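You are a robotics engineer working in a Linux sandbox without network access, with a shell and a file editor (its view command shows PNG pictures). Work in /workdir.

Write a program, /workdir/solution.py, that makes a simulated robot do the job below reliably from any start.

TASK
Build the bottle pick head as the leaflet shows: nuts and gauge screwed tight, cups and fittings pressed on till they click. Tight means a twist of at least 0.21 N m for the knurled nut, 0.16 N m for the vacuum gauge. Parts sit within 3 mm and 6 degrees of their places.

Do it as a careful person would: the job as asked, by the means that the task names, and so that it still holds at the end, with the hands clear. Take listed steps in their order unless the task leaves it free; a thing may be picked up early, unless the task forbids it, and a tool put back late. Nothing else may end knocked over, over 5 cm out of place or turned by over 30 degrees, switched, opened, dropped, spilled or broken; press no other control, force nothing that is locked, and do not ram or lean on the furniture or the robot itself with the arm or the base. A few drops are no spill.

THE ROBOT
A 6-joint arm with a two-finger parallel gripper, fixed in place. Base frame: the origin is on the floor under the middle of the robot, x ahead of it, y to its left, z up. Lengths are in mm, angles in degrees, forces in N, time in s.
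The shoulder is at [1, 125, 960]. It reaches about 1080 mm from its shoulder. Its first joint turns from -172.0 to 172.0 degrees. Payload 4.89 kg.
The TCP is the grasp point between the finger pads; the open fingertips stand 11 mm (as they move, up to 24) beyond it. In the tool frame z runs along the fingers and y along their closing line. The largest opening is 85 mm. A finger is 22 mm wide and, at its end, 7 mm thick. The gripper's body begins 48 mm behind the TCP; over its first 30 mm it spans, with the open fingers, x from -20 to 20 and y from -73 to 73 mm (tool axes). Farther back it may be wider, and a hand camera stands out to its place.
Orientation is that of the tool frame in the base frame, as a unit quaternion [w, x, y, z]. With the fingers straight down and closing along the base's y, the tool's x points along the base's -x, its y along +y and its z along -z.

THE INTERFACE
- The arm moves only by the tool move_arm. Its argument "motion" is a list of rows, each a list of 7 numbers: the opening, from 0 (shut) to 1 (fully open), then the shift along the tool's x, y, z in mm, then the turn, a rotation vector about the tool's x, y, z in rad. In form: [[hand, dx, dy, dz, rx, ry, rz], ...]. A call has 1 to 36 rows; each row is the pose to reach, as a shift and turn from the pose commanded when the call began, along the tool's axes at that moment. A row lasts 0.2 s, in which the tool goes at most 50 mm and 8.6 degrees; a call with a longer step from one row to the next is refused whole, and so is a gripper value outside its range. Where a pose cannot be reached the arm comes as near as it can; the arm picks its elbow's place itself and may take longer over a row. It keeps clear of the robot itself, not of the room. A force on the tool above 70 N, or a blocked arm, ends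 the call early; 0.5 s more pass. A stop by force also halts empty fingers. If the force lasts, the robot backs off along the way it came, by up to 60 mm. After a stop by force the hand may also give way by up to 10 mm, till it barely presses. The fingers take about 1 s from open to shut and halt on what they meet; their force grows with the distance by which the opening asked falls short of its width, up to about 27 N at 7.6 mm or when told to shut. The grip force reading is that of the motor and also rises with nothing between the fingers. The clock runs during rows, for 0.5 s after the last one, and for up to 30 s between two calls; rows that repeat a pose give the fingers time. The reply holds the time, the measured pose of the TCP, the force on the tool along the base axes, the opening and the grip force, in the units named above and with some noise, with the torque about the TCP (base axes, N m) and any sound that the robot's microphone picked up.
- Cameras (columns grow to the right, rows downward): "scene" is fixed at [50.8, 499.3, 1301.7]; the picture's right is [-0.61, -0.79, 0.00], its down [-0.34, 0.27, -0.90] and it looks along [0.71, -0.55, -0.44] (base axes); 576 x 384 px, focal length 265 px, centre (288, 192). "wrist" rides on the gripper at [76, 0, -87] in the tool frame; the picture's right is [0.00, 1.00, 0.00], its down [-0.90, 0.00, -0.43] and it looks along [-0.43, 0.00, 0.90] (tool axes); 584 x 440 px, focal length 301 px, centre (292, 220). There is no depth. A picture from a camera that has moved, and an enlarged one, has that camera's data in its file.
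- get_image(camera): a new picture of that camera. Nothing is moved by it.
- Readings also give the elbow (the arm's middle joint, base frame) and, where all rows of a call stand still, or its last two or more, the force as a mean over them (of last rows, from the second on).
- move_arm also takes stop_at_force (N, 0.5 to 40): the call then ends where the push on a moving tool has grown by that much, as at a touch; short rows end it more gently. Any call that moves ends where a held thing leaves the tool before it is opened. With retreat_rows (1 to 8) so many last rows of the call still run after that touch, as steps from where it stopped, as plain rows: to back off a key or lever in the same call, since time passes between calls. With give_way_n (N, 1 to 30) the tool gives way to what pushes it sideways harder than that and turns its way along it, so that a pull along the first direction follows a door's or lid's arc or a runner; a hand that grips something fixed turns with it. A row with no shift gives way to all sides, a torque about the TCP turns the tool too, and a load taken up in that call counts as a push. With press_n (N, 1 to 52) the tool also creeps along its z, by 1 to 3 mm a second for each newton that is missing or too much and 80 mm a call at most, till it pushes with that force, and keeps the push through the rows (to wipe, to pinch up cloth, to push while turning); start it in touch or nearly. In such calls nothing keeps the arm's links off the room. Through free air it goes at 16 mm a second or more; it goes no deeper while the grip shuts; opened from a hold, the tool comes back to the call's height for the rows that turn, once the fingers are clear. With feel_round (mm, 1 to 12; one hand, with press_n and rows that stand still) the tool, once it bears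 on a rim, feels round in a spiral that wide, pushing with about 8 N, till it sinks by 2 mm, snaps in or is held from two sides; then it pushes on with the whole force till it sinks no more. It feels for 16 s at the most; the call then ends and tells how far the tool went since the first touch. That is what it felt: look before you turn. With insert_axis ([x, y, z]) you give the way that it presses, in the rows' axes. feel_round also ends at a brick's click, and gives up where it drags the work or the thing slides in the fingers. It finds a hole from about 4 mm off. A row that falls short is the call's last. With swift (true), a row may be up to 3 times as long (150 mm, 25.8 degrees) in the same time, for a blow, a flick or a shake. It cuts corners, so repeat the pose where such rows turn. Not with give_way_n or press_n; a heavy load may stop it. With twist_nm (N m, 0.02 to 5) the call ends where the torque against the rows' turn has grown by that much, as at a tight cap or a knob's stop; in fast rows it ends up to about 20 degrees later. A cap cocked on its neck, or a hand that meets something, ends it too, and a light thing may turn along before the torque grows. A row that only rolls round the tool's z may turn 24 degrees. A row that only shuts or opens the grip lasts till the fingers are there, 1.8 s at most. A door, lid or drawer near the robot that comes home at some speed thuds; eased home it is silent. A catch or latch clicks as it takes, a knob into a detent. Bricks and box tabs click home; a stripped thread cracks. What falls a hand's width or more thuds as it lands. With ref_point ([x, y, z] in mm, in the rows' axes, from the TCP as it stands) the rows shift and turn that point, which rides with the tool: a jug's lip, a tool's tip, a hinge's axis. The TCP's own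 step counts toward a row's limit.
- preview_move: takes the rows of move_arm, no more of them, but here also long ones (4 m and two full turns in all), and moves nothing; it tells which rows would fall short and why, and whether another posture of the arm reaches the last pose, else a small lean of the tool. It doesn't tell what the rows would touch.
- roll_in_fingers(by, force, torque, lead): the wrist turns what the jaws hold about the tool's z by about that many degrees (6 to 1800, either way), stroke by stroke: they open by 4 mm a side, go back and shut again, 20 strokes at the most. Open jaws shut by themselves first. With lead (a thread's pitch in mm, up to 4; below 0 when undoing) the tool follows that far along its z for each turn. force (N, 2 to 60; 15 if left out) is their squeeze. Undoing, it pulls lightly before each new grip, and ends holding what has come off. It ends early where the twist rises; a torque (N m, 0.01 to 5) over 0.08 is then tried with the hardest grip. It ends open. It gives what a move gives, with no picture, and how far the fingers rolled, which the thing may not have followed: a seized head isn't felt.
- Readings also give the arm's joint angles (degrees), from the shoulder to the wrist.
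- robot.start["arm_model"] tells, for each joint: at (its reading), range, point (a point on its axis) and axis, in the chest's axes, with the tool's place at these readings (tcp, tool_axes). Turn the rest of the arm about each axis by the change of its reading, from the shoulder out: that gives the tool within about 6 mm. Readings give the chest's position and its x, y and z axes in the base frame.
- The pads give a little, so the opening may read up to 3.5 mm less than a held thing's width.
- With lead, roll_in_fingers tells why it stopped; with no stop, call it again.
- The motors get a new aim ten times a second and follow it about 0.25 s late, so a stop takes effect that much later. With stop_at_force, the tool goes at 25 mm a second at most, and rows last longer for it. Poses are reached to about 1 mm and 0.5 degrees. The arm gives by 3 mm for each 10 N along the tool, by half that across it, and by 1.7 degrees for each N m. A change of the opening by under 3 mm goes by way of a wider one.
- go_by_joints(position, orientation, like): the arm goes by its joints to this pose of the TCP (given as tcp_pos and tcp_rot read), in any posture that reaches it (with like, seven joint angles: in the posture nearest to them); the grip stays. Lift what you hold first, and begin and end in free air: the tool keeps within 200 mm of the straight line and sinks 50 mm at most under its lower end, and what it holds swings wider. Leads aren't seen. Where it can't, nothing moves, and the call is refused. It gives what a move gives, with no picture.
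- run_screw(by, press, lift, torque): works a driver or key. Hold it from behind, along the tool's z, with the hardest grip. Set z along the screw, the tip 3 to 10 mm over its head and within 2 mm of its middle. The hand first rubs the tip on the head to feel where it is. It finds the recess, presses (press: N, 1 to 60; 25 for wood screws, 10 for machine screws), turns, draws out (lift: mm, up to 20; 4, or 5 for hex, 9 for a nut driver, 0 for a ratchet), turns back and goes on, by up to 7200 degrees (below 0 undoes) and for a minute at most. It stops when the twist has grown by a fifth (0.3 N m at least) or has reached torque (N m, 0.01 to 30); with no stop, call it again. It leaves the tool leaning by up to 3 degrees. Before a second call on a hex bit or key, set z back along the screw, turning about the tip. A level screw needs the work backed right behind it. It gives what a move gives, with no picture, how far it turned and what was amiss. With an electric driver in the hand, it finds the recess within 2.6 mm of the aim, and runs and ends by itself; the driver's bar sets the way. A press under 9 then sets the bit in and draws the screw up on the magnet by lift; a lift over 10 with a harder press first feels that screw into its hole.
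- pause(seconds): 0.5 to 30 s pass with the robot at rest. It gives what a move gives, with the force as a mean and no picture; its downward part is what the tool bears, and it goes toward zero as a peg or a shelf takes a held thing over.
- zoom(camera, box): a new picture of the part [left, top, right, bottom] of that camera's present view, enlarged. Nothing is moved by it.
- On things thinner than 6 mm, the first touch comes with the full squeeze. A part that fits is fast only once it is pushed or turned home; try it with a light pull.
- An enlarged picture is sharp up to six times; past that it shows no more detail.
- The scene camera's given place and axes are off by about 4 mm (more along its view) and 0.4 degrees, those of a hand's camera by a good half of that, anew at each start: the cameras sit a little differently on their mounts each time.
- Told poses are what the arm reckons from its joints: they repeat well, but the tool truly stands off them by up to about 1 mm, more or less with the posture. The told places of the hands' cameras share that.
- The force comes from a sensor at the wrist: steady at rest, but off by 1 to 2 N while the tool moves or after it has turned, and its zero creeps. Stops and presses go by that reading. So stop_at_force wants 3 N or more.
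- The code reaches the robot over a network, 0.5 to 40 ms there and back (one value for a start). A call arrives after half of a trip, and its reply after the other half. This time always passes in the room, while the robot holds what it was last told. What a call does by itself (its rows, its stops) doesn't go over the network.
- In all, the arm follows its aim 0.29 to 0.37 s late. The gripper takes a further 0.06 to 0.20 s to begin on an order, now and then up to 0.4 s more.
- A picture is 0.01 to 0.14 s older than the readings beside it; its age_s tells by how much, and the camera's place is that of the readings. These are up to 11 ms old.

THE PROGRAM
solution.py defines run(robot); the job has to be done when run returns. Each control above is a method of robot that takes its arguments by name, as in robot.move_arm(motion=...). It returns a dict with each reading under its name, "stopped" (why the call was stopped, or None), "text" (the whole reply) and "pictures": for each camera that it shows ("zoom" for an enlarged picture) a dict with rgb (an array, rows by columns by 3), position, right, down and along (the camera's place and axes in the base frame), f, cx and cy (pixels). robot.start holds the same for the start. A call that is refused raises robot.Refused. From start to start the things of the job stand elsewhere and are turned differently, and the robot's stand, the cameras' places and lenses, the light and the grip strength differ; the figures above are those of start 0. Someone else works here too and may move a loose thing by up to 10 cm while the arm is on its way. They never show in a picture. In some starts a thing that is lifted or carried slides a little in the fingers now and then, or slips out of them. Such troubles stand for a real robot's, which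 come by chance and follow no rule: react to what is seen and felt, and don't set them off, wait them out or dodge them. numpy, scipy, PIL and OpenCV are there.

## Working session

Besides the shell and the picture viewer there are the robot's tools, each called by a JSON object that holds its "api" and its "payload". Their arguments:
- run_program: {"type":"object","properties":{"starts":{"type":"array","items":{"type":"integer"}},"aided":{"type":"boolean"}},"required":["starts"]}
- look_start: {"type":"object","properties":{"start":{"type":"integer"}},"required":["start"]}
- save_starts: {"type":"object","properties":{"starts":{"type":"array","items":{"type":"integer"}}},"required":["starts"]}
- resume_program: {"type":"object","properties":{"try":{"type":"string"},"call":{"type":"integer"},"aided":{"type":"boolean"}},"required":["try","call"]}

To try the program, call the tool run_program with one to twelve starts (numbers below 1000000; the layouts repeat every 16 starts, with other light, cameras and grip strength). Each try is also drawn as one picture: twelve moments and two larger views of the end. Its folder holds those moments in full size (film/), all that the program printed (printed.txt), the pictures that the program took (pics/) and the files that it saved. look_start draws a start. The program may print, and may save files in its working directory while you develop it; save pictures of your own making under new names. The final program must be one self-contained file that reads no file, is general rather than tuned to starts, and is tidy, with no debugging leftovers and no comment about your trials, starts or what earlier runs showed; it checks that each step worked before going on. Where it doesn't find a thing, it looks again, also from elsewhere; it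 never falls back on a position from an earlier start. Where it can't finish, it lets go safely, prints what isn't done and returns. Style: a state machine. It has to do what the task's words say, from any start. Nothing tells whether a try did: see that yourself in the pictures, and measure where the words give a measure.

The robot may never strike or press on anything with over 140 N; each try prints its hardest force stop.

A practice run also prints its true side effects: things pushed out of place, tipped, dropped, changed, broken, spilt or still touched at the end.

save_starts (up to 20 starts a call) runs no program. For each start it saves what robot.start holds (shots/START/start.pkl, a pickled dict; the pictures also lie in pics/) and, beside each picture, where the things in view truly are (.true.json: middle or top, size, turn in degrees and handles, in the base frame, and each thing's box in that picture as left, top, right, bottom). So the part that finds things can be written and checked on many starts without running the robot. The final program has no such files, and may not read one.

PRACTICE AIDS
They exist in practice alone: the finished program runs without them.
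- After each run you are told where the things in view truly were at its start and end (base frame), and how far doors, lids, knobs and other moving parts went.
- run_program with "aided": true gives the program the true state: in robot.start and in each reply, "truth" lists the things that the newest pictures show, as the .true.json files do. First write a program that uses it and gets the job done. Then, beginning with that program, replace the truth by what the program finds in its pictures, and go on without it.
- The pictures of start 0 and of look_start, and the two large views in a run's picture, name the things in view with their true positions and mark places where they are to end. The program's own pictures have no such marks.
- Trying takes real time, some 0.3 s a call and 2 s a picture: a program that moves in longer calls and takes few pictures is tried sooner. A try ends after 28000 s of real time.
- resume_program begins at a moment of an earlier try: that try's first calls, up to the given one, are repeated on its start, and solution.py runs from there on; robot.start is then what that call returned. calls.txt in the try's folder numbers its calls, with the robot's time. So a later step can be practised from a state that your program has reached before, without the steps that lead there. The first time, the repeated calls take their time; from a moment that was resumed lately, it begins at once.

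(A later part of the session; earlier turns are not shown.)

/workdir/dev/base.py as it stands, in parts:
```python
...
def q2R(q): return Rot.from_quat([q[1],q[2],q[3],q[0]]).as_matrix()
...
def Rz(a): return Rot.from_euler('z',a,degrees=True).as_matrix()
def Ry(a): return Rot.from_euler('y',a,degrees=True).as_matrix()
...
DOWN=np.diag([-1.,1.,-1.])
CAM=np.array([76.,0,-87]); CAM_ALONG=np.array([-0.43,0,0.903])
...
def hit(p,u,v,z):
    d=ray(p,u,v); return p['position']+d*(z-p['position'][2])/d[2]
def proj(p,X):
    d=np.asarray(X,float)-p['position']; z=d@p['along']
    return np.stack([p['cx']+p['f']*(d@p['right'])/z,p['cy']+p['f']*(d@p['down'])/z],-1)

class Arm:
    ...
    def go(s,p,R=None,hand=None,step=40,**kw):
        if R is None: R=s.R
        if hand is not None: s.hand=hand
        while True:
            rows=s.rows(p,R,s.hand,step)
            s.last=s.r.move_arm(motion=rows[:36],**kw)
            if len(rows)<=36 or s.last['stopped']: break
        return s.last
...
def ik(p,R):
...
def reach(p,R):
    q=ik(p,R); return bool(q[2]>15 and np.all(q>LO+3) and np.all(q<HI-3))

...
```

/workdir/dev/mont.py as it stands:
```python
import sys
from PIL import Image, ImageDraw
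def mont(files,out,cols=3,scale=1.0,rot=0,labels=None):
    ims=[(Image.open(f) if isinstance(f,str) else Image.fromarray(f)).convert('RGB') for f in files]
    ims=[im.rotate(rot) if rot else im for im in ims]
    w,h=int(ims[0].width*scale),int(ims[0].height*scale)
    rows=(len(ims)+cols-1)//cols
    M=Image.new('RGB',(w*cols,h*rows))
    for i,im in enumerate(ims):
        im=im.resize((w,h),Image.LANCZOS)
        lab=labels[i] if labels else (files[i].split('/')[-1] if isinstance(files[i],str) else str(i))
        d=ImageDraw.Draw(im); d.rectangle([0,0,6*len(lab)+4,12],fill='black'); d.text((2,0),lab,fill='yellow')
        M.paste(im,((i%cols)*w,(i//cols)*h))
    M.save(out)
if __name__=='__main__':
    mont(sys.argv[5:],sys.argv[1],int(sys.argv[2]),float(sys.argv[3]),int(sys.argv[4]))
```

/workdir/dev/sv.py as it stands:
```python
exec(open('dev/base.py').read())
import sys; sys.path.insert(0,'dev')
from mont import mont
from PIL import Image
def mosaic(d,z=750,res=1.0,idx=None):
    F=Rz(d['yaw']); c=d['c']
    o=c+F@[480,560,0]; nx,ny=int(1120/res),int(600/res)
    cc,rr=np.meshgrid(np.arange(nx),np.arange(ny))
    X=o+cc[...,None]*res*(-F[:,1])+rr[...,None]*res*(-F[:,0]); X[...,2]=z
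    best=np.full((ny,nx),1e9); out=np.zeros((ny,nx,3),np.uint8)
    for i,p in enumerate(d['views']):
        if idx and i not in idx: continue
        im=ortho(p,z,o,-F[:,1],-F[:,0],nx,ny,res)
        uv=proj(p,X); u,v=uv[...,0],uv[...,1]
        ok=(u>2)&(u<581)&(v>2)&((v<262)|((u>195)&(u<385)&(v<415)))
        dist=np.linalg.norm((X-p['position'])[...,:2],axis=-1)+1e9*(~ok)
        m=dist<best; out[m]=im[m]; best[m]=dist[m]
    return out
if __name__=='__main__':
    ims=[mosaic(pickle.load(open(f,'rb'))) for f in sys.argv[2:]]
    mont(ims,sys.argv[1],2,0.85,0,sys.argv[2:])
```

View /workdir/tmp/m.png

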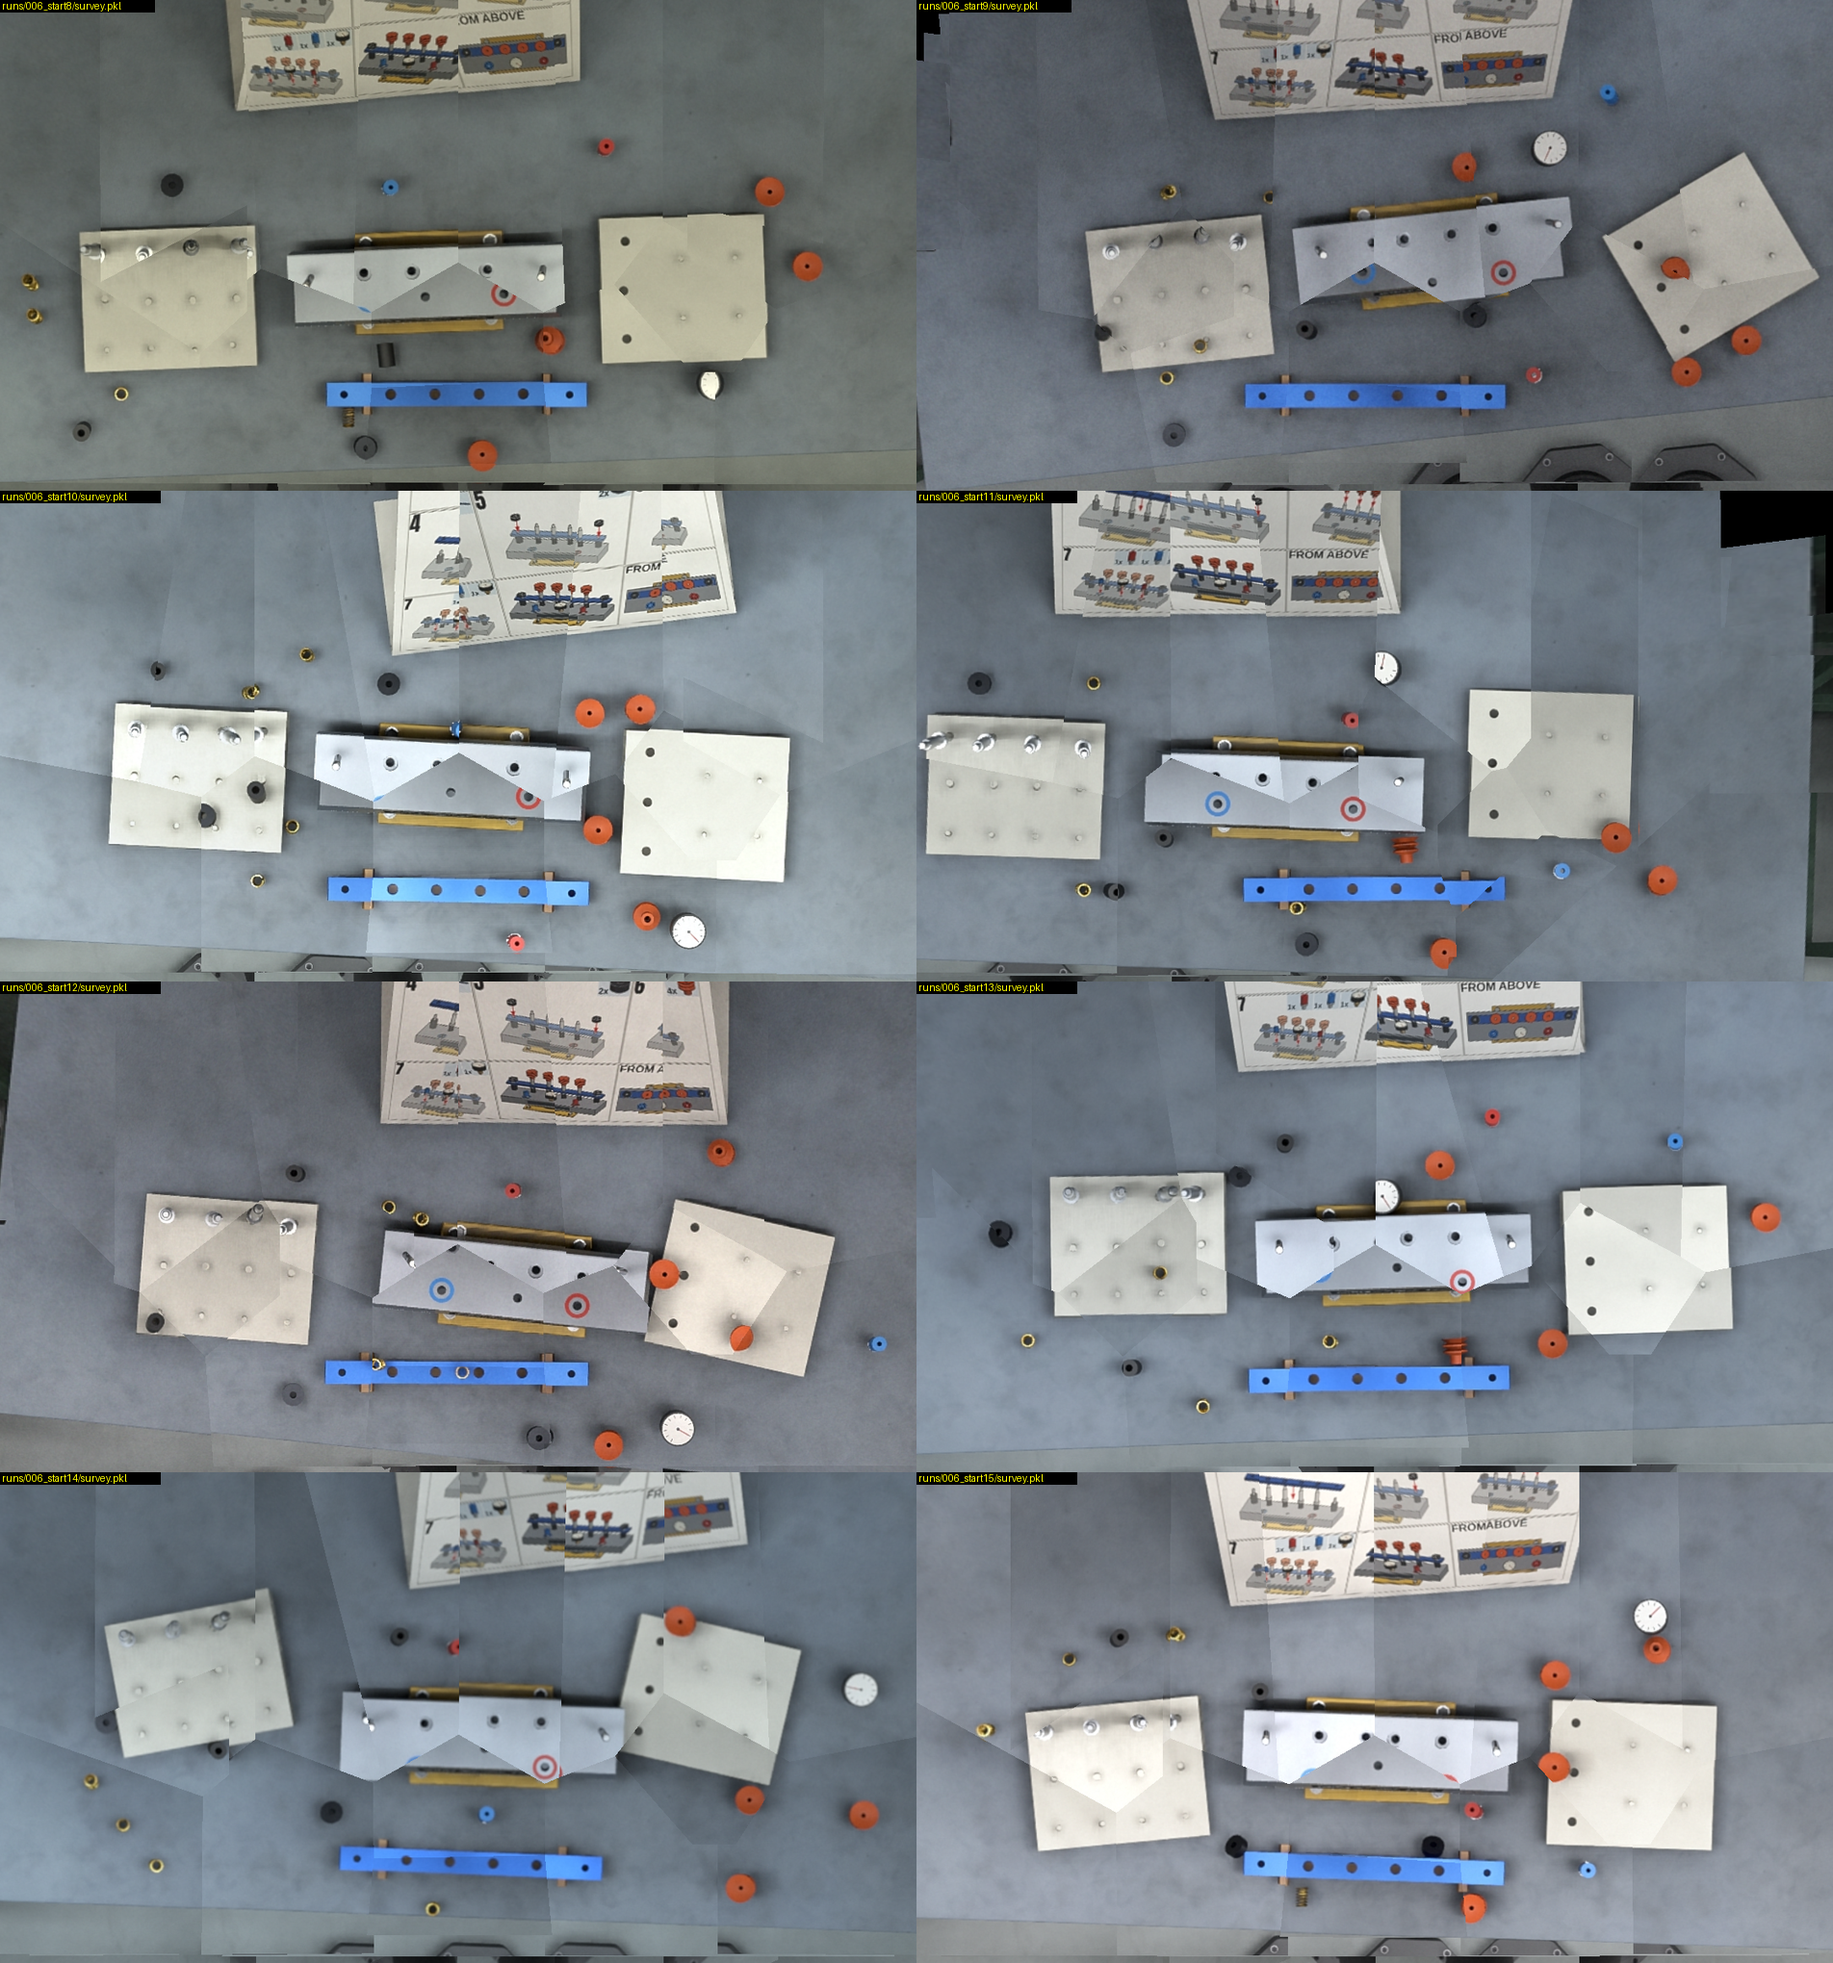

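```bash
cd /workdir
cat > dev/cal1.py <<'EOF'
exec(open('dev/base.py').read())
from scipy.optimize import least_squares
from scipy.ndimage import map_coordinates, gaussian_filter1d
import glob
seen={}
for f in sorted(glob.glob('runs/00[56]_start*/survey.pkl')):
    for t in pickle.load(open(f,'rb'))['truth']:
        if t['name'] not in seen:
            seen[t['name']]=1; t.pop('box',None)
            if len(seen)>6: print(t)
def ring(z,X):
    X=X.copy()
    im=cv2.GaussianBlur(z['rgb'].astype(np.float32),(0,0),1.0); im=im[...,0]-im[...,2]
    th=np.linspace(0,2*np.pi,90,endpoint=False); D=np.stack([np.cos(th),np.sin(th),0*th],1)
    r0=14
    for w in (4,2,1):
        rs=np.arange(r0-w,r0+w,0.02)
        uv=proj(z,X+D[:,None]*rs[None,:,None])
        v=map_coordinates(im,[uv[...,1],uv[...,0]],order=1,mode='nearest')
        g=gaussian_filter1d(v,12,axis=1,order=1,mode='nearest')
        s=np.sign(np.mean(v[:,:len(rs)//2])-np.mean(v[:,-20:]))
        e=rs[(-s*g).argmax(1)]
        A=np.c_[D[:,:2],np.ones(90)]
        sol=least_squares(lambda x:A@x-e,[0,0,r0],loss='cauchy',f_scale=0.1).x
        X[:2]+=sol[:2]; r0=sol[2]
    return X,r0,np.median(abs(A@sol-e))
if __name__=='__main__':
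  for s in range(8,16):
    cal=pickle.load(open(f'runs/006_start{s}/cal.pkl','rb'))
    obs=[]
    for c in cal:
        X,r,e=ring(c['z'],c['X']); z=c['z']
        Rc=np.stack([z['right'],z['down'],z['along']],1)
        d=Rc.T@(X-z['position']); d/=np.linalg.norm(d)
        obs.append((c['ir'],z['position'],Rc,d,r,e))
    def res(x):
        o=[]
        for ir,pos,Rc,d,_,_ in obs:
            dd=Rc@Rot.from_rotvec(x[3:6]/100).apply(d); pp=pos+Rc@x[:3]
            X=x[6+3*ir:9+3*ir]
            o.append((pp+dd*(X[2]-pp[2])/dd[2]-X)[:2])
        return np.ravel(o)
    x=least_squares(res,np.r_[np.zeros(6),cal[0]['X'],cal[-1]['X']]).x
    r=res(x).reshape(-1,2)
    print(s,x[:3].round(2),np.degrees(x[3:6]/100).round(2),x[6:].round(2),'d',np.linalg.norm(x[6:9]-x[9:12]).round(2),'rms',r.std().round(3),abs(r).max().round(2),'r',np.median([o[4] for o in obs]).round(2),np.max([o[5] for o in obs]).round(2))
    if s==8:
        print(r.T.round(2))
        print(np.array([np.array(c['last']['tcp_pos'])-c['P'] for c in cal]).T.round(1))
    T=np.array([q2R(c['last']['tcp_rot']).T@(c['z']['position']-c['last']['tcp_pos']) for c in cal])
    M=np.array([q2R(c['last']['tcp_rot']).T@o[2] for c,o in zip(cal,obs)])
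    if s<10: print(T.mean(0).round(2),T.std(0).round(2),M.mean(0).round(4).ravel())
EOF
python3 dev/cal1.py
```

```text
{'name': 'blue air fitting', 'centre': [656.0, 129.0, 758.0], 'size': [18.0, 18.0, 36.0], 'yaw': 95.0, 'tilt': 0, 'foot_top_z': [740.0, 776.0]}
{'name': 'red air fitting', 'centre': [300.0, 551.0, 749.0], 'size': [18.0, 18.0, 36.0], 'yaw': -47.0, 'tilt': 91, 'foot_top_z': [736.0, 762.0]}
{'name': 'vacuum gauge', 'centre': [445.0, 700.0, 759.0], 'size': [40.0, 40.0, 38.0], 'yaw': 175.0, 'tilt': 0, 'foot_top_z': [740.0, 778.0]}
{'name': 'stem board', 'centre': [530.0, 10.0, 753.0], 'size': [210.0, 170.0, 26.0], 'yaw': -90.0, 'tilt': 0, 'foot_top_z': [740.0, 766.0]}
{'name': 'cup board', 'centre': [680.0, -260.0, 753.0], 'size': [200.0, 176.0, 26.0], 'yaw': -90.0, 'tilt': 0, 'foot_top_z': [740.0, 766.0]}
{'name': 'leaflet', 'centre': [989.0, 146.0, 873.0], 'size': [420.0, 193.0, 265.0], 'yaw': -97.0, 'tilt': 0, 'foot_top_z': [740.0, 1005.0]}
8 [ -5.7   13.04 118.04] [ 10.91   7.4  -21.38] [719.07 138.4  798.13 719.92 -30.38 799.5 ] d 168.79 rms 0.531 1.3 r 13.55 0.59
[[-1.08  0.53 -1.01  0.52  0.35  0.3  -0.23 -0.05  0.08  0.37  0.22 -1.18
  -0.48  0.26  0.43  0.31  0.48 -0.44 -0.29  0.85  1.03 -0.96]
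 [-0.35  0.23 -0.18 -0.04 -0.09  0.2  -0.11 -0.12 -0.36  0.59  0.22 -0.01
   0.19  0.19 -0.5  -0.7  -0.56  1.3  -0.45  0.35  0.2  -0.01]]
[[-0.9  1.  -0.5 -0.5 -0.1 -0.   0.7  0.4 -0.3 -0.6  0.8 -0.9  0.   0.2
  -0.2 -0.3 -0.3  0.6  0.  -0.3  0.7 -0.6]
 [-0.7  0.3 -0.3 -0.2  0.1  0.3  0.3 -0.5 -0.3 -0.   0.1 -0.  -0.   0.1
   0.2 -0.2 -0.  -0.  -0.   0.2  0.   0.5]
 [-0.3  0.5  0.5 -0.6 -0.2  0.1  0.3  0.4  0.1 -0.7  0.   0.1  0.3  0.3
  -0.6  0.2  0.   0.   0.  -0.  -0.3  0.1]]
[ 75.81   0.38 -87.21] [0.75 0.85 0.19] [ 1.400e-03 -9.027e-01 -4.303e-01  1.000e+00  1.300e-03  6.000e-04
  0.000e+00 -4.303e-01  9.027e-01]
9 [ -4.04   8.77 149.09] [ 13.53  14.43 -43.55] [616.76 288.97 800.16 617.52 121.83 800.29] d 167.15 rms 0.408 1.09 r 13.7 0.62
[ 75.5    0.28 -87.3 ] [0.81 0.9  0.18] [ 2.000e-03 -9.027e-01 -4.302e-01  1.000e+00  1.800e-03  7.000e-04
  1.000e-04 -4.302e-01  9.027e-01]
10 [  1.1    3.39 166.54] [ 14.84 -13.76  43.8 ] [ 496.9  -381.81  800.89  378.97 -499.24  800.82] d 166.42 rms 0.567 1.36 r 13.47 0.62
11 [  0.45   3.03 171.19] [  6.28 -44.38 141.54] [ 616.82 -223.9   800.75  616.67 -389.07  800.8 ] d 165.17 rms 0.537 1.11 r 13.32 0.57
12 [  1.52  -9.08 191.71] [   8.12   38.67 -134.71] [665.12 235.29 799.61 666.04  73.   799.05] d 162.29 rms 0.452 0.94 r 13.85 0.6
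13 [  0.44   0.48 175.23] [ 13.13 -26.6   86.53] [715.27 180.25 799.42 714.36  15.19 799.61] d 165.06 rms 0.555 1.13 r 13.4 0.57
14 [  0.18   1.73 172.99] [ 13.79 -23.97  78.32] [668.64 126.11 800.62 668.16 -38.17 800.89] d 164.28 rms 0.539 1.46 r 13.01 0.52
15 [ -0.35   3.55 165.24] [16.14  2.02 -5.77] [616.16 233.94 800.13 615.81  69.27 800.81] d 164.67 rms 0.618 1.54 r 13.29 0.62
```

```bash
cd /workdir && python3 -c "
exec(open('dev/sv.py').read().split('if __name')[0])
ims=[]
for s in (8,14):
    cal=pickle.load(open(f'runs/006_start{s}/cal.pkl','rb'))
    ims+=[cal[i]['z']['rgb'] for i in (0,4,9)]
    ims+=[cal[0]['p']['rgb']]
mont(ims,'tmp/m.png',4,0.65)
"
```

```text
(no output)
```

View /workdir/tmp/m.png

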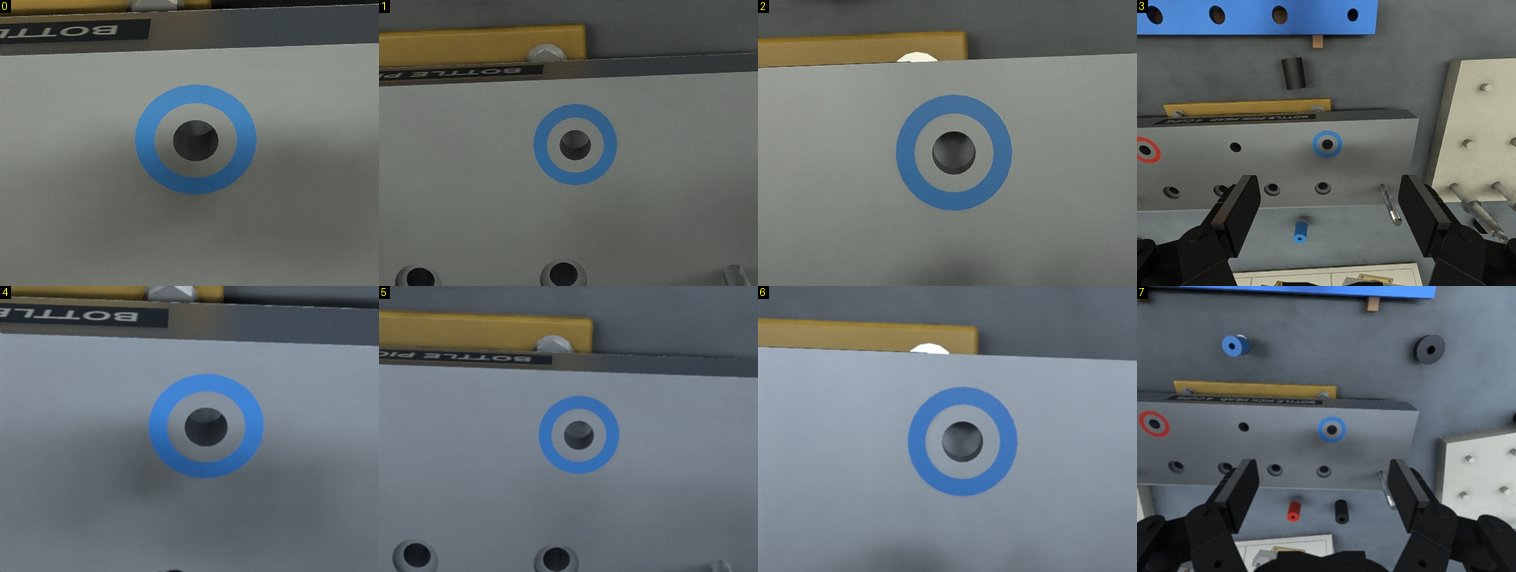

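```bash
cd /workdir && cat > dev/cal1.py <<'EOF'
exec(open('dev/base.py').read())
from scipy.optimize import least_squares
from scipy.ndimage import map_coordinates, gaussian_filter1d
np.set_printoptions(suppress=True,linewidth=200)
def ring(z,X,s):
    X=X.copy()
    im=cv2.GaussianBlur(z['rgb'].astype(np.float32),(0,0),1.0); im=im[...,0]-im[...,2]
    th=np.linspace(0,2*np.pi,90,endpoint=False); D=np.stack([np.cos(th),np.sin(th),0*th],1)
    r0=13.5
    for w in (7,3,1.5,1):
        rs=np.arange(r0-w,r0+w,0.02)
        uv=proj(z,X+D[:,None]*rs[None,:,None])
        v=map_coordinates(im,[uv[...,1],uv[...,0]],order=1,mode='nearest')
        g=gaussian_filter1d(v,8,axis=1,order=1,mode='nearest')
        e=rs[(-s*g).argmax(1)]
        A=np.c_[D[:,:2],np.ones(90)]
        sol=least_squares(lambda x:A@x-e,[0,0,r0],loss='soft_l1',f_scale=0.1).x
        X[:2]+=sol[:2]; r0=sol[2]
    return X,r0,np.median(abs(A@sol-e))
if __name__=='__main__':
  for s in range(8,16):
    cal=pickle.load(open(f'runs/006_start{s}/cal.pkl','rb'))
    obs=[]
    for c in cal:
        X,r,e=ring(c['z'],c['X'],2*c['ir']-1); z=c['z']
        Rc=np.stack([z['right'],z['down'],z['along']],1)
        d=Rc.T@(X-z['position']); D=np.linalg.norm(d); d/=D
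        obs.append((c['ir'],z['position'],Rc,d,r/D,e))
    def res(x):
        o=[]
        for ir,pos,Rc,d,_,_ in obs:
            dd=Rot.from_rotvec(x[3:6]/100).apply(d)
            Y=Rc.T@(x[6+3*ir:9+3*ir]-pos)-x[:3]
            o.append((Y[:2]/Y[2]-dd[:2]/dd[2])*180)
        return np.r_[np.ravel(o),x[:3]*0.02,x[3:6]*0.1]
    x=least_squares(res,np.r_[np.zeros(6),cal[0]['X'],cal[-1]['X']]).x
    r=res(x)[:-6].reshape(-1,2)
    rr=np.array([o[4]*np.linalg.norm(x[6+3*o[0]:9+3*o[0]]-o[1]-o[2]@x[:3]) for o in obs])
    print(s,x[:3].round(2),np.degrees(x[3:6]/100).round(2),x[6:].round(2),'d',np.linalg.norm(x[6:9]-x[9:12]).round(2),'rms',r.std().round(3),abs(r).max().round(2),'r',rr.mean().round(2),np.max([o[5] for o in obs]).round(2))
    if s in(8,9):
        print(r.T.round(2)); print(rr.round(2))
EOF
python3 dev/cal1.py
```

```text
8 [-2.11  0.22  3.41] [0.15 0.1  0.1 ] [720.28 136.94 793.32 720.44 -33.28 793.02] d 170.23 rms 0.096 0.23 r 13.84 0.02
[[ 0.12 -0.13  0.14  0.02 -0.03  0.05 -0.09  0.04  0.05  0.03 -0.04  0.04 -0.09 -0.07 -0.01 -0.13  0.1  -0.01 -0.04  0.03  0.01  0.01]
 [-0.16  0.09 -0.22  0.23  0.03 -0.13  0.02  0.06  0.14 -0.04 -0.09 -0.03 -0.03 -0.05  0.03 -0.01 -0.19  0.15 -0.01  0.    0.18  0.02]]
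[13.85 13.83 13.81 13.83 13.85 13.85 13.84 13.85 13.87 13.82 13.84 13.86 13.83 13.84 13.84 13.86 13.85 13.85 13.86 13.87 13.85 13.85]
9 [-2.78 -3.94 -0.43] [-0.62  0.56 -0.12] [617.93 286.99 788.81 617.05 118.97 791.56] d 168.05 rms 1.34 3.17 r 13.67 0.65
[[-0.22 -2.94 -0.28 -0.46 -0.52  0.21 -2.18  2.46 -0.08 -0.06 -0.08  1.72 -3.17  1.82 -1.12  0.6   1.08 -1.43 -0.33  1.59  1.63  1.8 ]
 [ 0.23  1.12 -0.27 -0.24 -0.27  0.74 -2.86  1.85 -0.3   1.01  0.26  0.33  0.36  1.21  1.29 -0.35 -1.64 -2.26 -1.35  1.05 -0.18  0.27]]
[14.29 14.32 13.68 12.77 14.16 11.14 14.1  14.35 14.13 14.34 14.29 14.04 14.03 12.97 10.12 13.98 13.73 15.34 12.89 13.93 14.13 14.02]
10 [ 1.36  0.12 -3.82] [-0.36 -0.18  0.33] [ 499.73 -379.56  792.81  379.44 -499.83  792.84] d 170.09 rms 0.108 0.25 r 14.17 0.02
11 [ -1.04  -8.94 -21.06] [-2.15  0.43  0.22] [ 618.38 -216.31  792.73  618.52 -385.69  790.51] d 169.39 rms 0.818 2.65 r 15.11 0.57
12 [ -2.64 -13.61 -31.87] [-3.84  0.83 -1.79] [669.17 236.8  791.15 668.63  68.33 795.1 ] d 168.51 rms 1.352 3.39 r 15.6 0.54
13 [ 1.4  -2.6  -2.47] [-0.73  0.06 -0.46] [718.42 183.93 793.88 719.44  14.41 791.28] d 169.54 rms 0.96 5.27 r 14.03 0.51
14 [  0.88  -3.01 -10.77] [-0.51  0.32  0.54] [670.05 132.77 792.3  670.1  -36.86 791.14] d 169.63 rms 0.539 2.5 r 14.23 0.49
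15 [ 0.68 -0.87 -0.22] [-0.22 -0.33  0.25] [619.34 235.02 790.4  618.31  65.72 792.61] d 169.32 rms 0.763 4.16 r 13.63 0.43
```

```bash
cd /workdir && cat > dev/cal2.py <<'EOF'
exec(open('dev/cal1.py').read().split('if __name')[0])
for s in range(8,16):
    cal=pickle.load(open(f'runs/006_start{s}/cal.pkl','rb'))
    sv=pickle.load(open(f'runs/006_start{s}/survey.pkl','rb'))
    p=sv['views'][3]
    X0=[hit(p,*proj(p,c['X']),793) for c in (cal[0],cal[-1])]
    obs=[]
    pics=[(c['z'],c['ir'],1) for c in cal]+[(p,ir,0.3) for p in [c['p'] for c in cal]+sv['views'] for ir in (0,1)]
    for z,ir,w in pics:
        u,v=proj(z,X0[ir])
        if not(20<u<564 and 20<v<420): continue
        X,r,e=ring(z,X0[ir],2*ir-1)
        if e>0.12 or abs(r-14)>0.7: continue
        Rc=np.stack([z['right'],z['down'],z['along']],1)
        d=Rc.T@(X-z['position']); D=d[2]; d/=D
        obs.append((ir,z['position'],Rc,d[:2],r/D,w,z['f']))
    def res(x):
        o=[]
        for ir,pos,Rc,d,r,w,f in obs:
            Y=Rot.from_rotvec(-x[3:6]/100).apply(Rc.T@(x[6+3*ir:9+3*ir]-pos)-x[:3])
            m=Y[:2]/Y[2]; m=m*(1+x[12]/100)*(1+x[13]/100*(m@m))
            o.append(np.r_[(m-d-x[14]/f)*180*w,(14/Y[2]*(1+x[12]/100)-r)*180*3*(w==1)])
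        return np.r_[np.ravel(o),x[:3]*0.02,x[3:6]*0.1]
    x=least_squares(res,np.r_[np.zeros(6),X0[0],X0[1],0,0,0],loss='soft_l1',f_scale=0.2).x
    r=res(x)[:-6].reshape(-1,3); W=np.array([o[5] for o in obs]); r/=W[:,None]
    print(s,x[:3].round(2),np.degrees(x[3:6]/100).round(2),x[6:].round(2),'d',np.linalg.norm(x[6:9]-x[9:12]).round(2),'rms',r[W==1].std(0).round(3),r[W==1,2].mean().round(2),r[W<1].std(0).round(3),(W==1).sum(),(W<1).sum())
EOF
python3 dev/cal2.py
```

```text
8 [-1.96 -0.7   3.62] [-0.11  0.01  0.21] [720.3  136.92 793.18 720.45 -33.34 792.92  -1.18   0.47   0.51] d 170.25 rms [0.07  0.115 0.038] 0.0 [0.1   0.111 0.   ] 22 25
9 [-1.54  2.5   1.95] [ 0.12 -0.02  0.12] [620.73 286.27 792.17 620.81 116.22 791.99  -0.33   0.8    0.49] d 170.05 rms [0.09  0.122 0.042] 0.01 [0.124 0.119 0.   ] 22 30
10 [ 0.81  0.91 -0.21] [-0.09 -0.03 -0.07] [ 499.67 -379.56  792.97  379.45 -499.82  792.94   -0.59    0.35    0.43] d 170.05 rms [0.11  0.116 0.079] 0.01 [0.193 0.181 0.   ] 22 30
11 [ 1.27 -0.26 -4.03] [ 0.07 -0.08  0.12] [ 618.48 -215.59  792.63  618.52 -385.6   792.58   -0.45    0.83    0.49] d 170.01 rms [0.092 0.097 0.041] 0.01 [0.106 0.14  0.   ] 20 27
12 [ 0.05  1.29 -7.02] [-0.19  0.08  0.02] [669.56 236.85 792.58 669.81  66.83 792.57  -0.71   1.28   0.48] d 170.03 rms [0.053 0.054 0.026] 0.01 [0.112 0.179 0.   ] 9 12
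13 [ 1.96  0.03 -3.18] [-0.17 -0.13 -0.15] [719.57 184.45 793.03 719.49  14.41 792.9   -0.03   0.95   0.51] d 170.04 rms [0.125 0.09  0.05 ] 0.02 [0.13  0.113 0.   ] 22 35
14 [ 1.08 -1.09 -5.13] [-0.02  0.34 -0.04] [670.16 133.29 791.99 670.08 -36.74 791.86  -1.23   0.99   0.48] d 170.03 rms [0.088 0.072 0.043] 0.0 [0.213 0.083 0.   ] 22 14
15 [-0.34 -0.09 -3.36] [-0.14 -0.1   0.08] [619.44 234.97 791.44 619.11  65.05 791.66  -0.26   1.24   0.53] d 169.91 rms [0.09  0.102 0.059] 0.01 [0.165 0.134 0.   ] 22 32
```

```bash
cd /workdir && cat > dev/cal3.py <<'EOF'
exec(open('dev/cal1.py').read().split('if __name')[0])
ALL={}
for s in range(8,16):
    cal=pickle.load(open(f'runs/006_start{s}/cal.pkl','rb'))
    sv=pickle.load(open(f'runs/006_start{s}/survey.pkl','rb'))
    p=sv['views'][3]
    X0=[hit(p,*proj(p,c['X']),793) for c in (cal[0],cal[-1])]
    X0=[np.median([ring(c['z'],X0[ir],2*ir-1)[0] for c in cal if c['ir']==ir],0) for ir in (0,1)]
    obs=[]
    pics=[(c['z'],c['ir'],1) for c in cal]+[(c['p'],1-c['ir'],0.7) for c in cal]
    for z,ir,w in pics:
        z=dict(z,cx=z['cx']-.5,cy=z['cy']-.5)
        u,v=proj(z,X0[ir])
        if not(20<u<564 and 20<v<420): continue
        X,r,e=ring(z,X0[ir],2*ir-1)
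        if e>0.12 or abs(r-14)>0.7: continue
        Rc=np.stack([z['right'],z['down'],z['along']],1)
        d=Rc.T@(X-z['position']); D=d[2]; d/=D
        obs.append((ir,z['position'],Rc,d[:2],r/D,w,z['f']))
    for mode in range(3):
        def res(x):
            o=[]
            for ir,pos,Rc,d,r,w,f in obs:
                Y=Rot.from_rotvec(-x[3:6]/100).apply(Rc.T@(x[6+3*ir:9+3*ir]-pos)-x[:3])
                m=Y[:2]/Y[2]; m=m*(1+x[12]/100)*(1+x[13]/100*(m@m))
                o.append(np.r_[(m-d)*180*w,(x[14]/Y[2]*(1+x[12]/100)-r)*180*3*(w==1)])
            return np.r_[np.ravel(o),x[:3]*0.02,x[3:6]*0.1,x[12]*100*(mode<1),x[13]*100*(mode<2)]
        x=least_squares(res,np.r_[np.zeros(6),X0[0],X0[1],0,0,14]).x
        r=res(x)[:-8].reshape(-1,3); W=np.array([o[5] for o in obs]); r/=W[:,None]
        print(s,x[:3].round(2),np.degrees(x[3:6]/100).round(2),x[[8,11,12,13,14]].round(2),'rms',r[W==1].std(0).round(3),r[W<1,:2].std(0).round(3),(W==1).sum(),(W<1).sum())
EOF
python3 dev/cal3.py
```

```text
8 [-1.8  -0.21  2.  ] [ 0.03 -0.03  0.2 ] [793.31 792.99  -0.    -0.    13.95] rms [0.078 0.116 0.053] [0.009 0.015] 22 3
8 [-1.85 -0.4   3.31] [-0.02 -0.01  0.2 ] [793.3  792.99  -0.69  -0.    13.95] rms [0.075 0.114 0.042] [0.088 0.009] 22 3
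8 [-1.85 -0.34  3.41] [-0.01 -0.02  0.2 ] [793.31 792.99  -0.65  -0.12  13.94] rms [0.075 0.114 0.042] [0.076 0.013] 22 3
9 [-1.51  2.68  2.33] [ 0.18 -0.03  0.11] [792.19 792.06  -0.     0.    13.92] rms [0.092 0.124 0.039] [0.106 0.146] 22 5
9 [-1.5   2.64  2.82] [ 0.17 -0.03  0.11] [792.19 792.05  -0.24   0.    13.92] rms [0.092 0.124 0.039] [0.123 0.134] 22 5
9 [-1.48  2.57  2.03] [ 0.14 -0.04  0.11] [792.17 792.    -0.14   0.46  13.97] rms [0.092 0.122 0.042] [0.125 0.109] 22 5
10 [ 1.02  1.1  -0.68] [-0.02 -0.1  -0.04] [792.96 792.9   -0.    -0.    13.95] rms [0.113 0.116 0.083] [0.084 0.092] 22 4
10 [ 1.02  1.08 -0.59] [-0.03 -0.1  -0.04] [792.96 792.9   -0.04  -0.    13.95] rms [0.113 0.116 0.082] [0.09  0.092] 22 4
10 [1.   1.34 0.21] [ 0.05 -0.09 -0.04] [793.02 792.96   0.03  -0.7   13.88] rms [0.114 0.116 0.079] [0.058 0.07 ] 22 4
11 [ 1.24  0.15 -3.8 ] [ 0.2  -0.07  0.13] [792.71 792.64   0.    -0.    13.92] rms [0.093 0.095 0.039] [0.076 0.063] 20 5
11 [ 1.24  0.17 -4.14] [ 0.2  -0.07  0.13] [792.71 792.64   0.16  -0.    13.92] rms [0.092 0.095 0.042] [0.056 0.054] 20 5
11 [ 1.27  0.24 -3.37] [ 0.22 -0.08  0.13] [792.75 792.66   0.05  -0.44  13.88] rms [0.091 0.095 0.038] [0.052 0.037] 20 5
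12 [ 0.31  1.8  -7.17] [-0.03  0.02 -0.02] [792.67 792.7   -0.    -0.    13.91] rms [0.052 0.051 0.027] [0. 0.] 10 1
12 [ 0.24  1.61 -5.98] [-0.09  0.04 -0.03] [792.68 792.83  -0.58   0.    13.91] rms [0.052 0.047 0.028] [0. 0.] 10 1
12 [ 0.31  1.32 -5.8 ] [-0.18  0.02  0.02] [792.65 792.8   -1.03   0.82  13.96] rms [0.052 0.047 0.028] [0. 0.] 10 1
13 [ 1.93  0.3  -2.07] [-0.09 -0.12 -0.16] [793.09 792.97  -0.     0.    13.91] rms [0.125 0.09  0.032] [0.108 0.077] 22 7
13 [ 1.94  0.29 -1.66] [-0.1  -0.12 -0.16] [793.09 792.97  -0.19   0.    13.91] rms [0.125 0.089 0.029] [0.111 0.079] 22 7
13 [ 1.94  0.28 -1.78] [-0.1  -0.12 -0.16] [793.08 792.97  -0.17   0.06  13.91] rms [0.125 0.089 0.03 ] [0.109 0.079] 22 7
14 [ 1.12 -0.25 -6.02] [ 0.22  0.32 -0.04] [792.1  791.97  -0.    -0.    13.89] rms [0.088 0.072 0.047] [0.119 0.106] 22 2
14 [ 1.11 -0.28 -5.81] [ 0.21  0.32 -0.04] [792.1  791.97  -0.11  -0.    13.89] rms [0.088 0.072 0.046] [0.133 0.107] 22 2
14 [ 1.07  0.2  -5.11] [ 0.36  0.33 -0.06] [792.15 792.03   0.25  -1.14  13.79] rms [0.087 0.071 0.048] [0.01  0.054] 22 2
15 [-0.25  0.49 -2.37] [ 0.03 -0.12  0.07] [791.52 791.75  -0.    -0.    13.89] rms [0.09  0.099 0.05 ] [0.171 0.066] 22 6
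15 [-0.26  0.46 -2.21] [ 0.03 -0.12  0.07] [791.52 791.75  -0.08  -0.    13.89] rms [0.09  0.099 0.05 ] [0.172 0.065] 22 6
15 [-0.26  0.5  -2.09] [ 0.04 -0.12  0.07] [791.53 791.76  -0.08  -0.09  13.88] rms [0.09  0.099 0.05 ] [0.171 0.068] 22 6
```

```bash
cd /workdir
cat > dev/ex3.py <<'EOF'
def run(robot):
    a=Arm(robot); out={}
    s=robot.start['pictures']['scene']
    c=s['position']+s['along']*650
    P=c+s['down']*70
    def shot(name,cam,X,k):
        robot.pause(seconds=1.2); a.last=robot.pause(seconds=0.5)
        p=robot.get_image(camera=cam)['pictures'][cam]
        u,v=proj(p,X); w,h=p['cx']/k,p['cy']/k
        u=np.clip(u,w,2*p['cx']-w); v=np.clip(v,h,2*p['cy']-h)
        z=robot.zoom(camera=cam,box=[int(u-w),int(v-h),int(u+w),int(v+h)])['pictures']['zoom']
        out[name]=(p,z,a.p,a.R,a.last['grip_width'])
        print(name,a.p,a.last['grip_width'],a.last['stopped'])
    z=s['down']
    for nm,x in (('front',s['along']),('side',s['right'])):
        for sg in (-1,1):
            R=np.stack([sg*x,np.cross(z,sg*x),z],1); R=Rot.from_matrix(R).as_matrix()
            if reach(P,R) and abs(ik(P,R)[5])<120: break
        for h in ((1,0.5,0.25,0) if nm=='front' else (0.25,)):
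            a.go(P,R,hand=h); shot((nm,h),'scene',c,3.6)
    a.go(P+[0,0,30],Rz(0)@DOWN,hand=1)
    shot('arm','scene',P+[0,0,200],1.5)
    R=Ry(-60)@DOWN
    for nm,y,X,k in [('man',150,[700,150,780],1.2),('manz',290,[770,295,810],5),('blue',129,[656,129,758],5),('nut',180,[648,188,747],5),('cup',-193,[600,-193,755],4)]:
        a.go(np.array([440,y,850])-R@CAM,R)
        a.go(np.array([440,y,778])-R@CAM,R); shot(nm,'wrist',X,k)
        a.go(a.p+[0,0,70])
    a.go(np.array([560,401,900])-R@CAM,R)
    a.go(np.array([560,401,835])-R@CAM,R); shot('stem','wrist',[788,401,796],3.3)
    a.go(np.array([560,401,900])-R@CAM,R)
    R=Ry(25)@DOWN
    a.go(np.array([700,150,1080])-R@CAM,R); shot('top','wrist',[745,150,792],1.5)
    shot('topz','wrist',[770,230,792],6)
    shot('bar','wrist',[583,189,760],1.5)
    pickle.dump(out,open('geo.pkl','wb'))
EOF
cat dev/base.py dev/ex3.py > solution.py
```

```text
(no output)
```

{"api": "run_program", "payload": {"starts": [0]}}

```text
start 0: the program ran to its end; ended at 85 s after 85 calls; force stops 0; side effects: none; picture: runs/007_start0/film.png
truly, at the start (base frame, mm): coil spring middle [603.0, 575.0, 752.0], turned -80.0 degrees; cup stem middle [803.0, 556.0, 790.0], turned -5.0 degrees; coil spring middle [788.0, 339.0, 752.0], turned 152.0 degrees; cup stem middle [798.0, 504.0, 790.0], turned -5.0 degrees; coil spring middle [884.0, 531.0, 752.0], turned 141.0 degrees; cup stem middle [793.0, 453.0, 790.0], turned -5.0 degrees; coil spring middle [675.0, 57.0, 752.0], turned 145.0 degrees; cup stem middle [788.0, 401.0, 790.0], turned -5.0 degrees; spacer sleeve middle [886.0, 465.0, 754.0], turned -27.0 degrees; spacer sleeve middle [715.0, 462.0, 772.0], turned 118.0 degrees; keeper bar middle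 [583.0, 189.0, 756.0], turned -95.0 degrees; suction cup middle [681.0, -302.0, 755.0], turned 72.0 degrees; suction cup middle [746.0, -283.0, 754.0], turned -23.0 degrees; suction cup middle [600.0, -193.0, 755.0], turned -8.0 degrees; suction cup middle [840.0, -249.0, 755.0], turned 38.0 degrees; knurled nut middle [557.0, 208.0, 750.0], turned 120.0 degrees
truly, at the end (base frame, mm): coil spring middle [603.0, 575.0, 752.0], turned -80.0 degrees; cup stem middle [803.0, 556.0, 790.0], turned -5.0 degrees; coil spring middle [788.0, 339.0, 752.0], turned 152.0 degrees; cup stem middle [798.0, 504.0, 790.0], turned -5.0 degrees; coil spring middle [884.0, 531.0, 752.0], turned 141.0 degrees; cup stem middle [793.0, 453.0, 790.0], turned -5.0 degrees; coil spring middle [675.0, 57.0, 752.0], turned 145.0 degrees; cup stem middle [788.0, 401.0, 790.0], turned -5.0 degrees; spacer sleeve middle [886.0, 465.0, 754.0], turned -27.0 degrees; spacer sleeve middle [715.0, 462.0, 772.0], turned 118.0 degrees; keeper bar middle [583.0, 189.0, 756.0], turned -95.0 degrees; suction cup middle [681.0, -302.0, 755.0], turned 72.0 degrees; suction cup middle [746.0, -283.0, 754.0], turned -23.0 degrees; suction cup middle [600.0, -193.0, 755.0], turned -8.0 degrees; suction cup middle [840.0, -249.0, 755.0], turned 38.0 degrees; knurled nut middle [557.0, 208.0, 750.0], turned 120.0 degrees
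('front', 1) [487.9 159.5 955.4] 85.3 None
('front', 0.5) [488.8 158.5 954.5] 42.2 None
('front', 0.25) [488.6 160.  954.4] 21.1 None
('front', 0) [488.  159.3 954.6] 0.0 None
('side', 0.25) [488.1 159.2 955.2] 20.7 None
arm [488.7 159.5 985. ] 85.3 None
man [553.3 150.7 800.2] 85.3 None
manz [553.9 290.2 800.3] 85.3 None
blue [553.5 129.3 799.3] 85.3 None
nut [552.5 179.5 799.6] 85.3 None
cup [ 553.2 -193.1  804.3] 85.3 None
stem [672.6 401.7 857.3] 85.3 None
top [730.7 149.5 968.9] 85.3 None
topz [730.7 149.5 968.9] 85.3 None
bar [730.7 149.6 968.9] 85.3 None
```

```bash
cd /workdir && cat > dev/plane.py <<'EOF'
exec(open('dev/sv.py').read().split('if __name')[0])
def plane(p,O,ax,ay,xr,yr,ppm,grid=10):
    p=dict(p,cx=p['cx']-.5,cy=p['cy']-.5)
    xs=np.arange(xr[0],xr[1],1/ppm); ys=np.arange(yr[0],yr[1],1/ppm)
    X=np.asarray(O,float)+xs[None,:,None]*np.asarray(ax,float)+ys[:,None,None]*np.asarray(ay,float)
    uv=proj(p,X).astype(np.float32)
    im=cv2.remap(p['rgb'],uv[...,0],uv[...,1],cv2.INTER_CUBIC)
    im=(255*(im/255.)**0.6).astype(np.uint8)
    ov=im.copy()
    for g in range(int(np.ceil(xr[0]/grid))*grid,xr[1],grid):
        c=int(round((g-xr[0])*ppm)); cv2.line(ov,(c,0),(c,9999),(0,255,0),1)
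    for g in range(int(np.ceil(yr[0]/grid))*grid,yr[1],grid):
        c=int(round((g-yr[0])*ppm)); cv2.line(ov,(0,c),(9999,c),(0,255,0),1)
    im=cv2.addWeighted(im,0.7,ov,0.3,0)
    st=grid*(1 if grid*ppm>35 else 2)
    for g in range(int(np.ceil(xr[0]/st))*st,xr[1],st): cv2.putText(im,str(g),(int((g-xr[0])*ppm)+1,10),0,0.35,(255,0,255),1)
    for g in range(int(np.ceil(yr[0]/st))*st,yr[1],st): cv2.putText(im,str(g),(0,int((g-yr[0])*ppm)-1),0,0.35,(255,0,255),1)
    return im
def hcat(ims,out):
    H=max(i.shape[0] for i in ims)
    Image.fromarray(np.hstack([np.pad(i,((0,H-i.shape[0]),(0,4),(0,0))) for i in ims])).save(out)
EOF
python3 -c "
exec(open('dev/plane.py').read())
d=pickle.load(open('runs/007_start0/geo.pkl','rb'))
ims=[]
for h in (1,.5,.25):
    p,z,P,R,w=d['front',h]; ims.append(plane(z,P,R[:,1],R[:,2],(-15,85),(-200,35),3.4))
p,z,P,R,w=d['side',.25]; ims.append(plane(z,P,R[:,0],R[:,2],(-90,120),(-200,35),3.4))
hcat(ims,'tmp/m.png')
"
```

```text
(no output)
```

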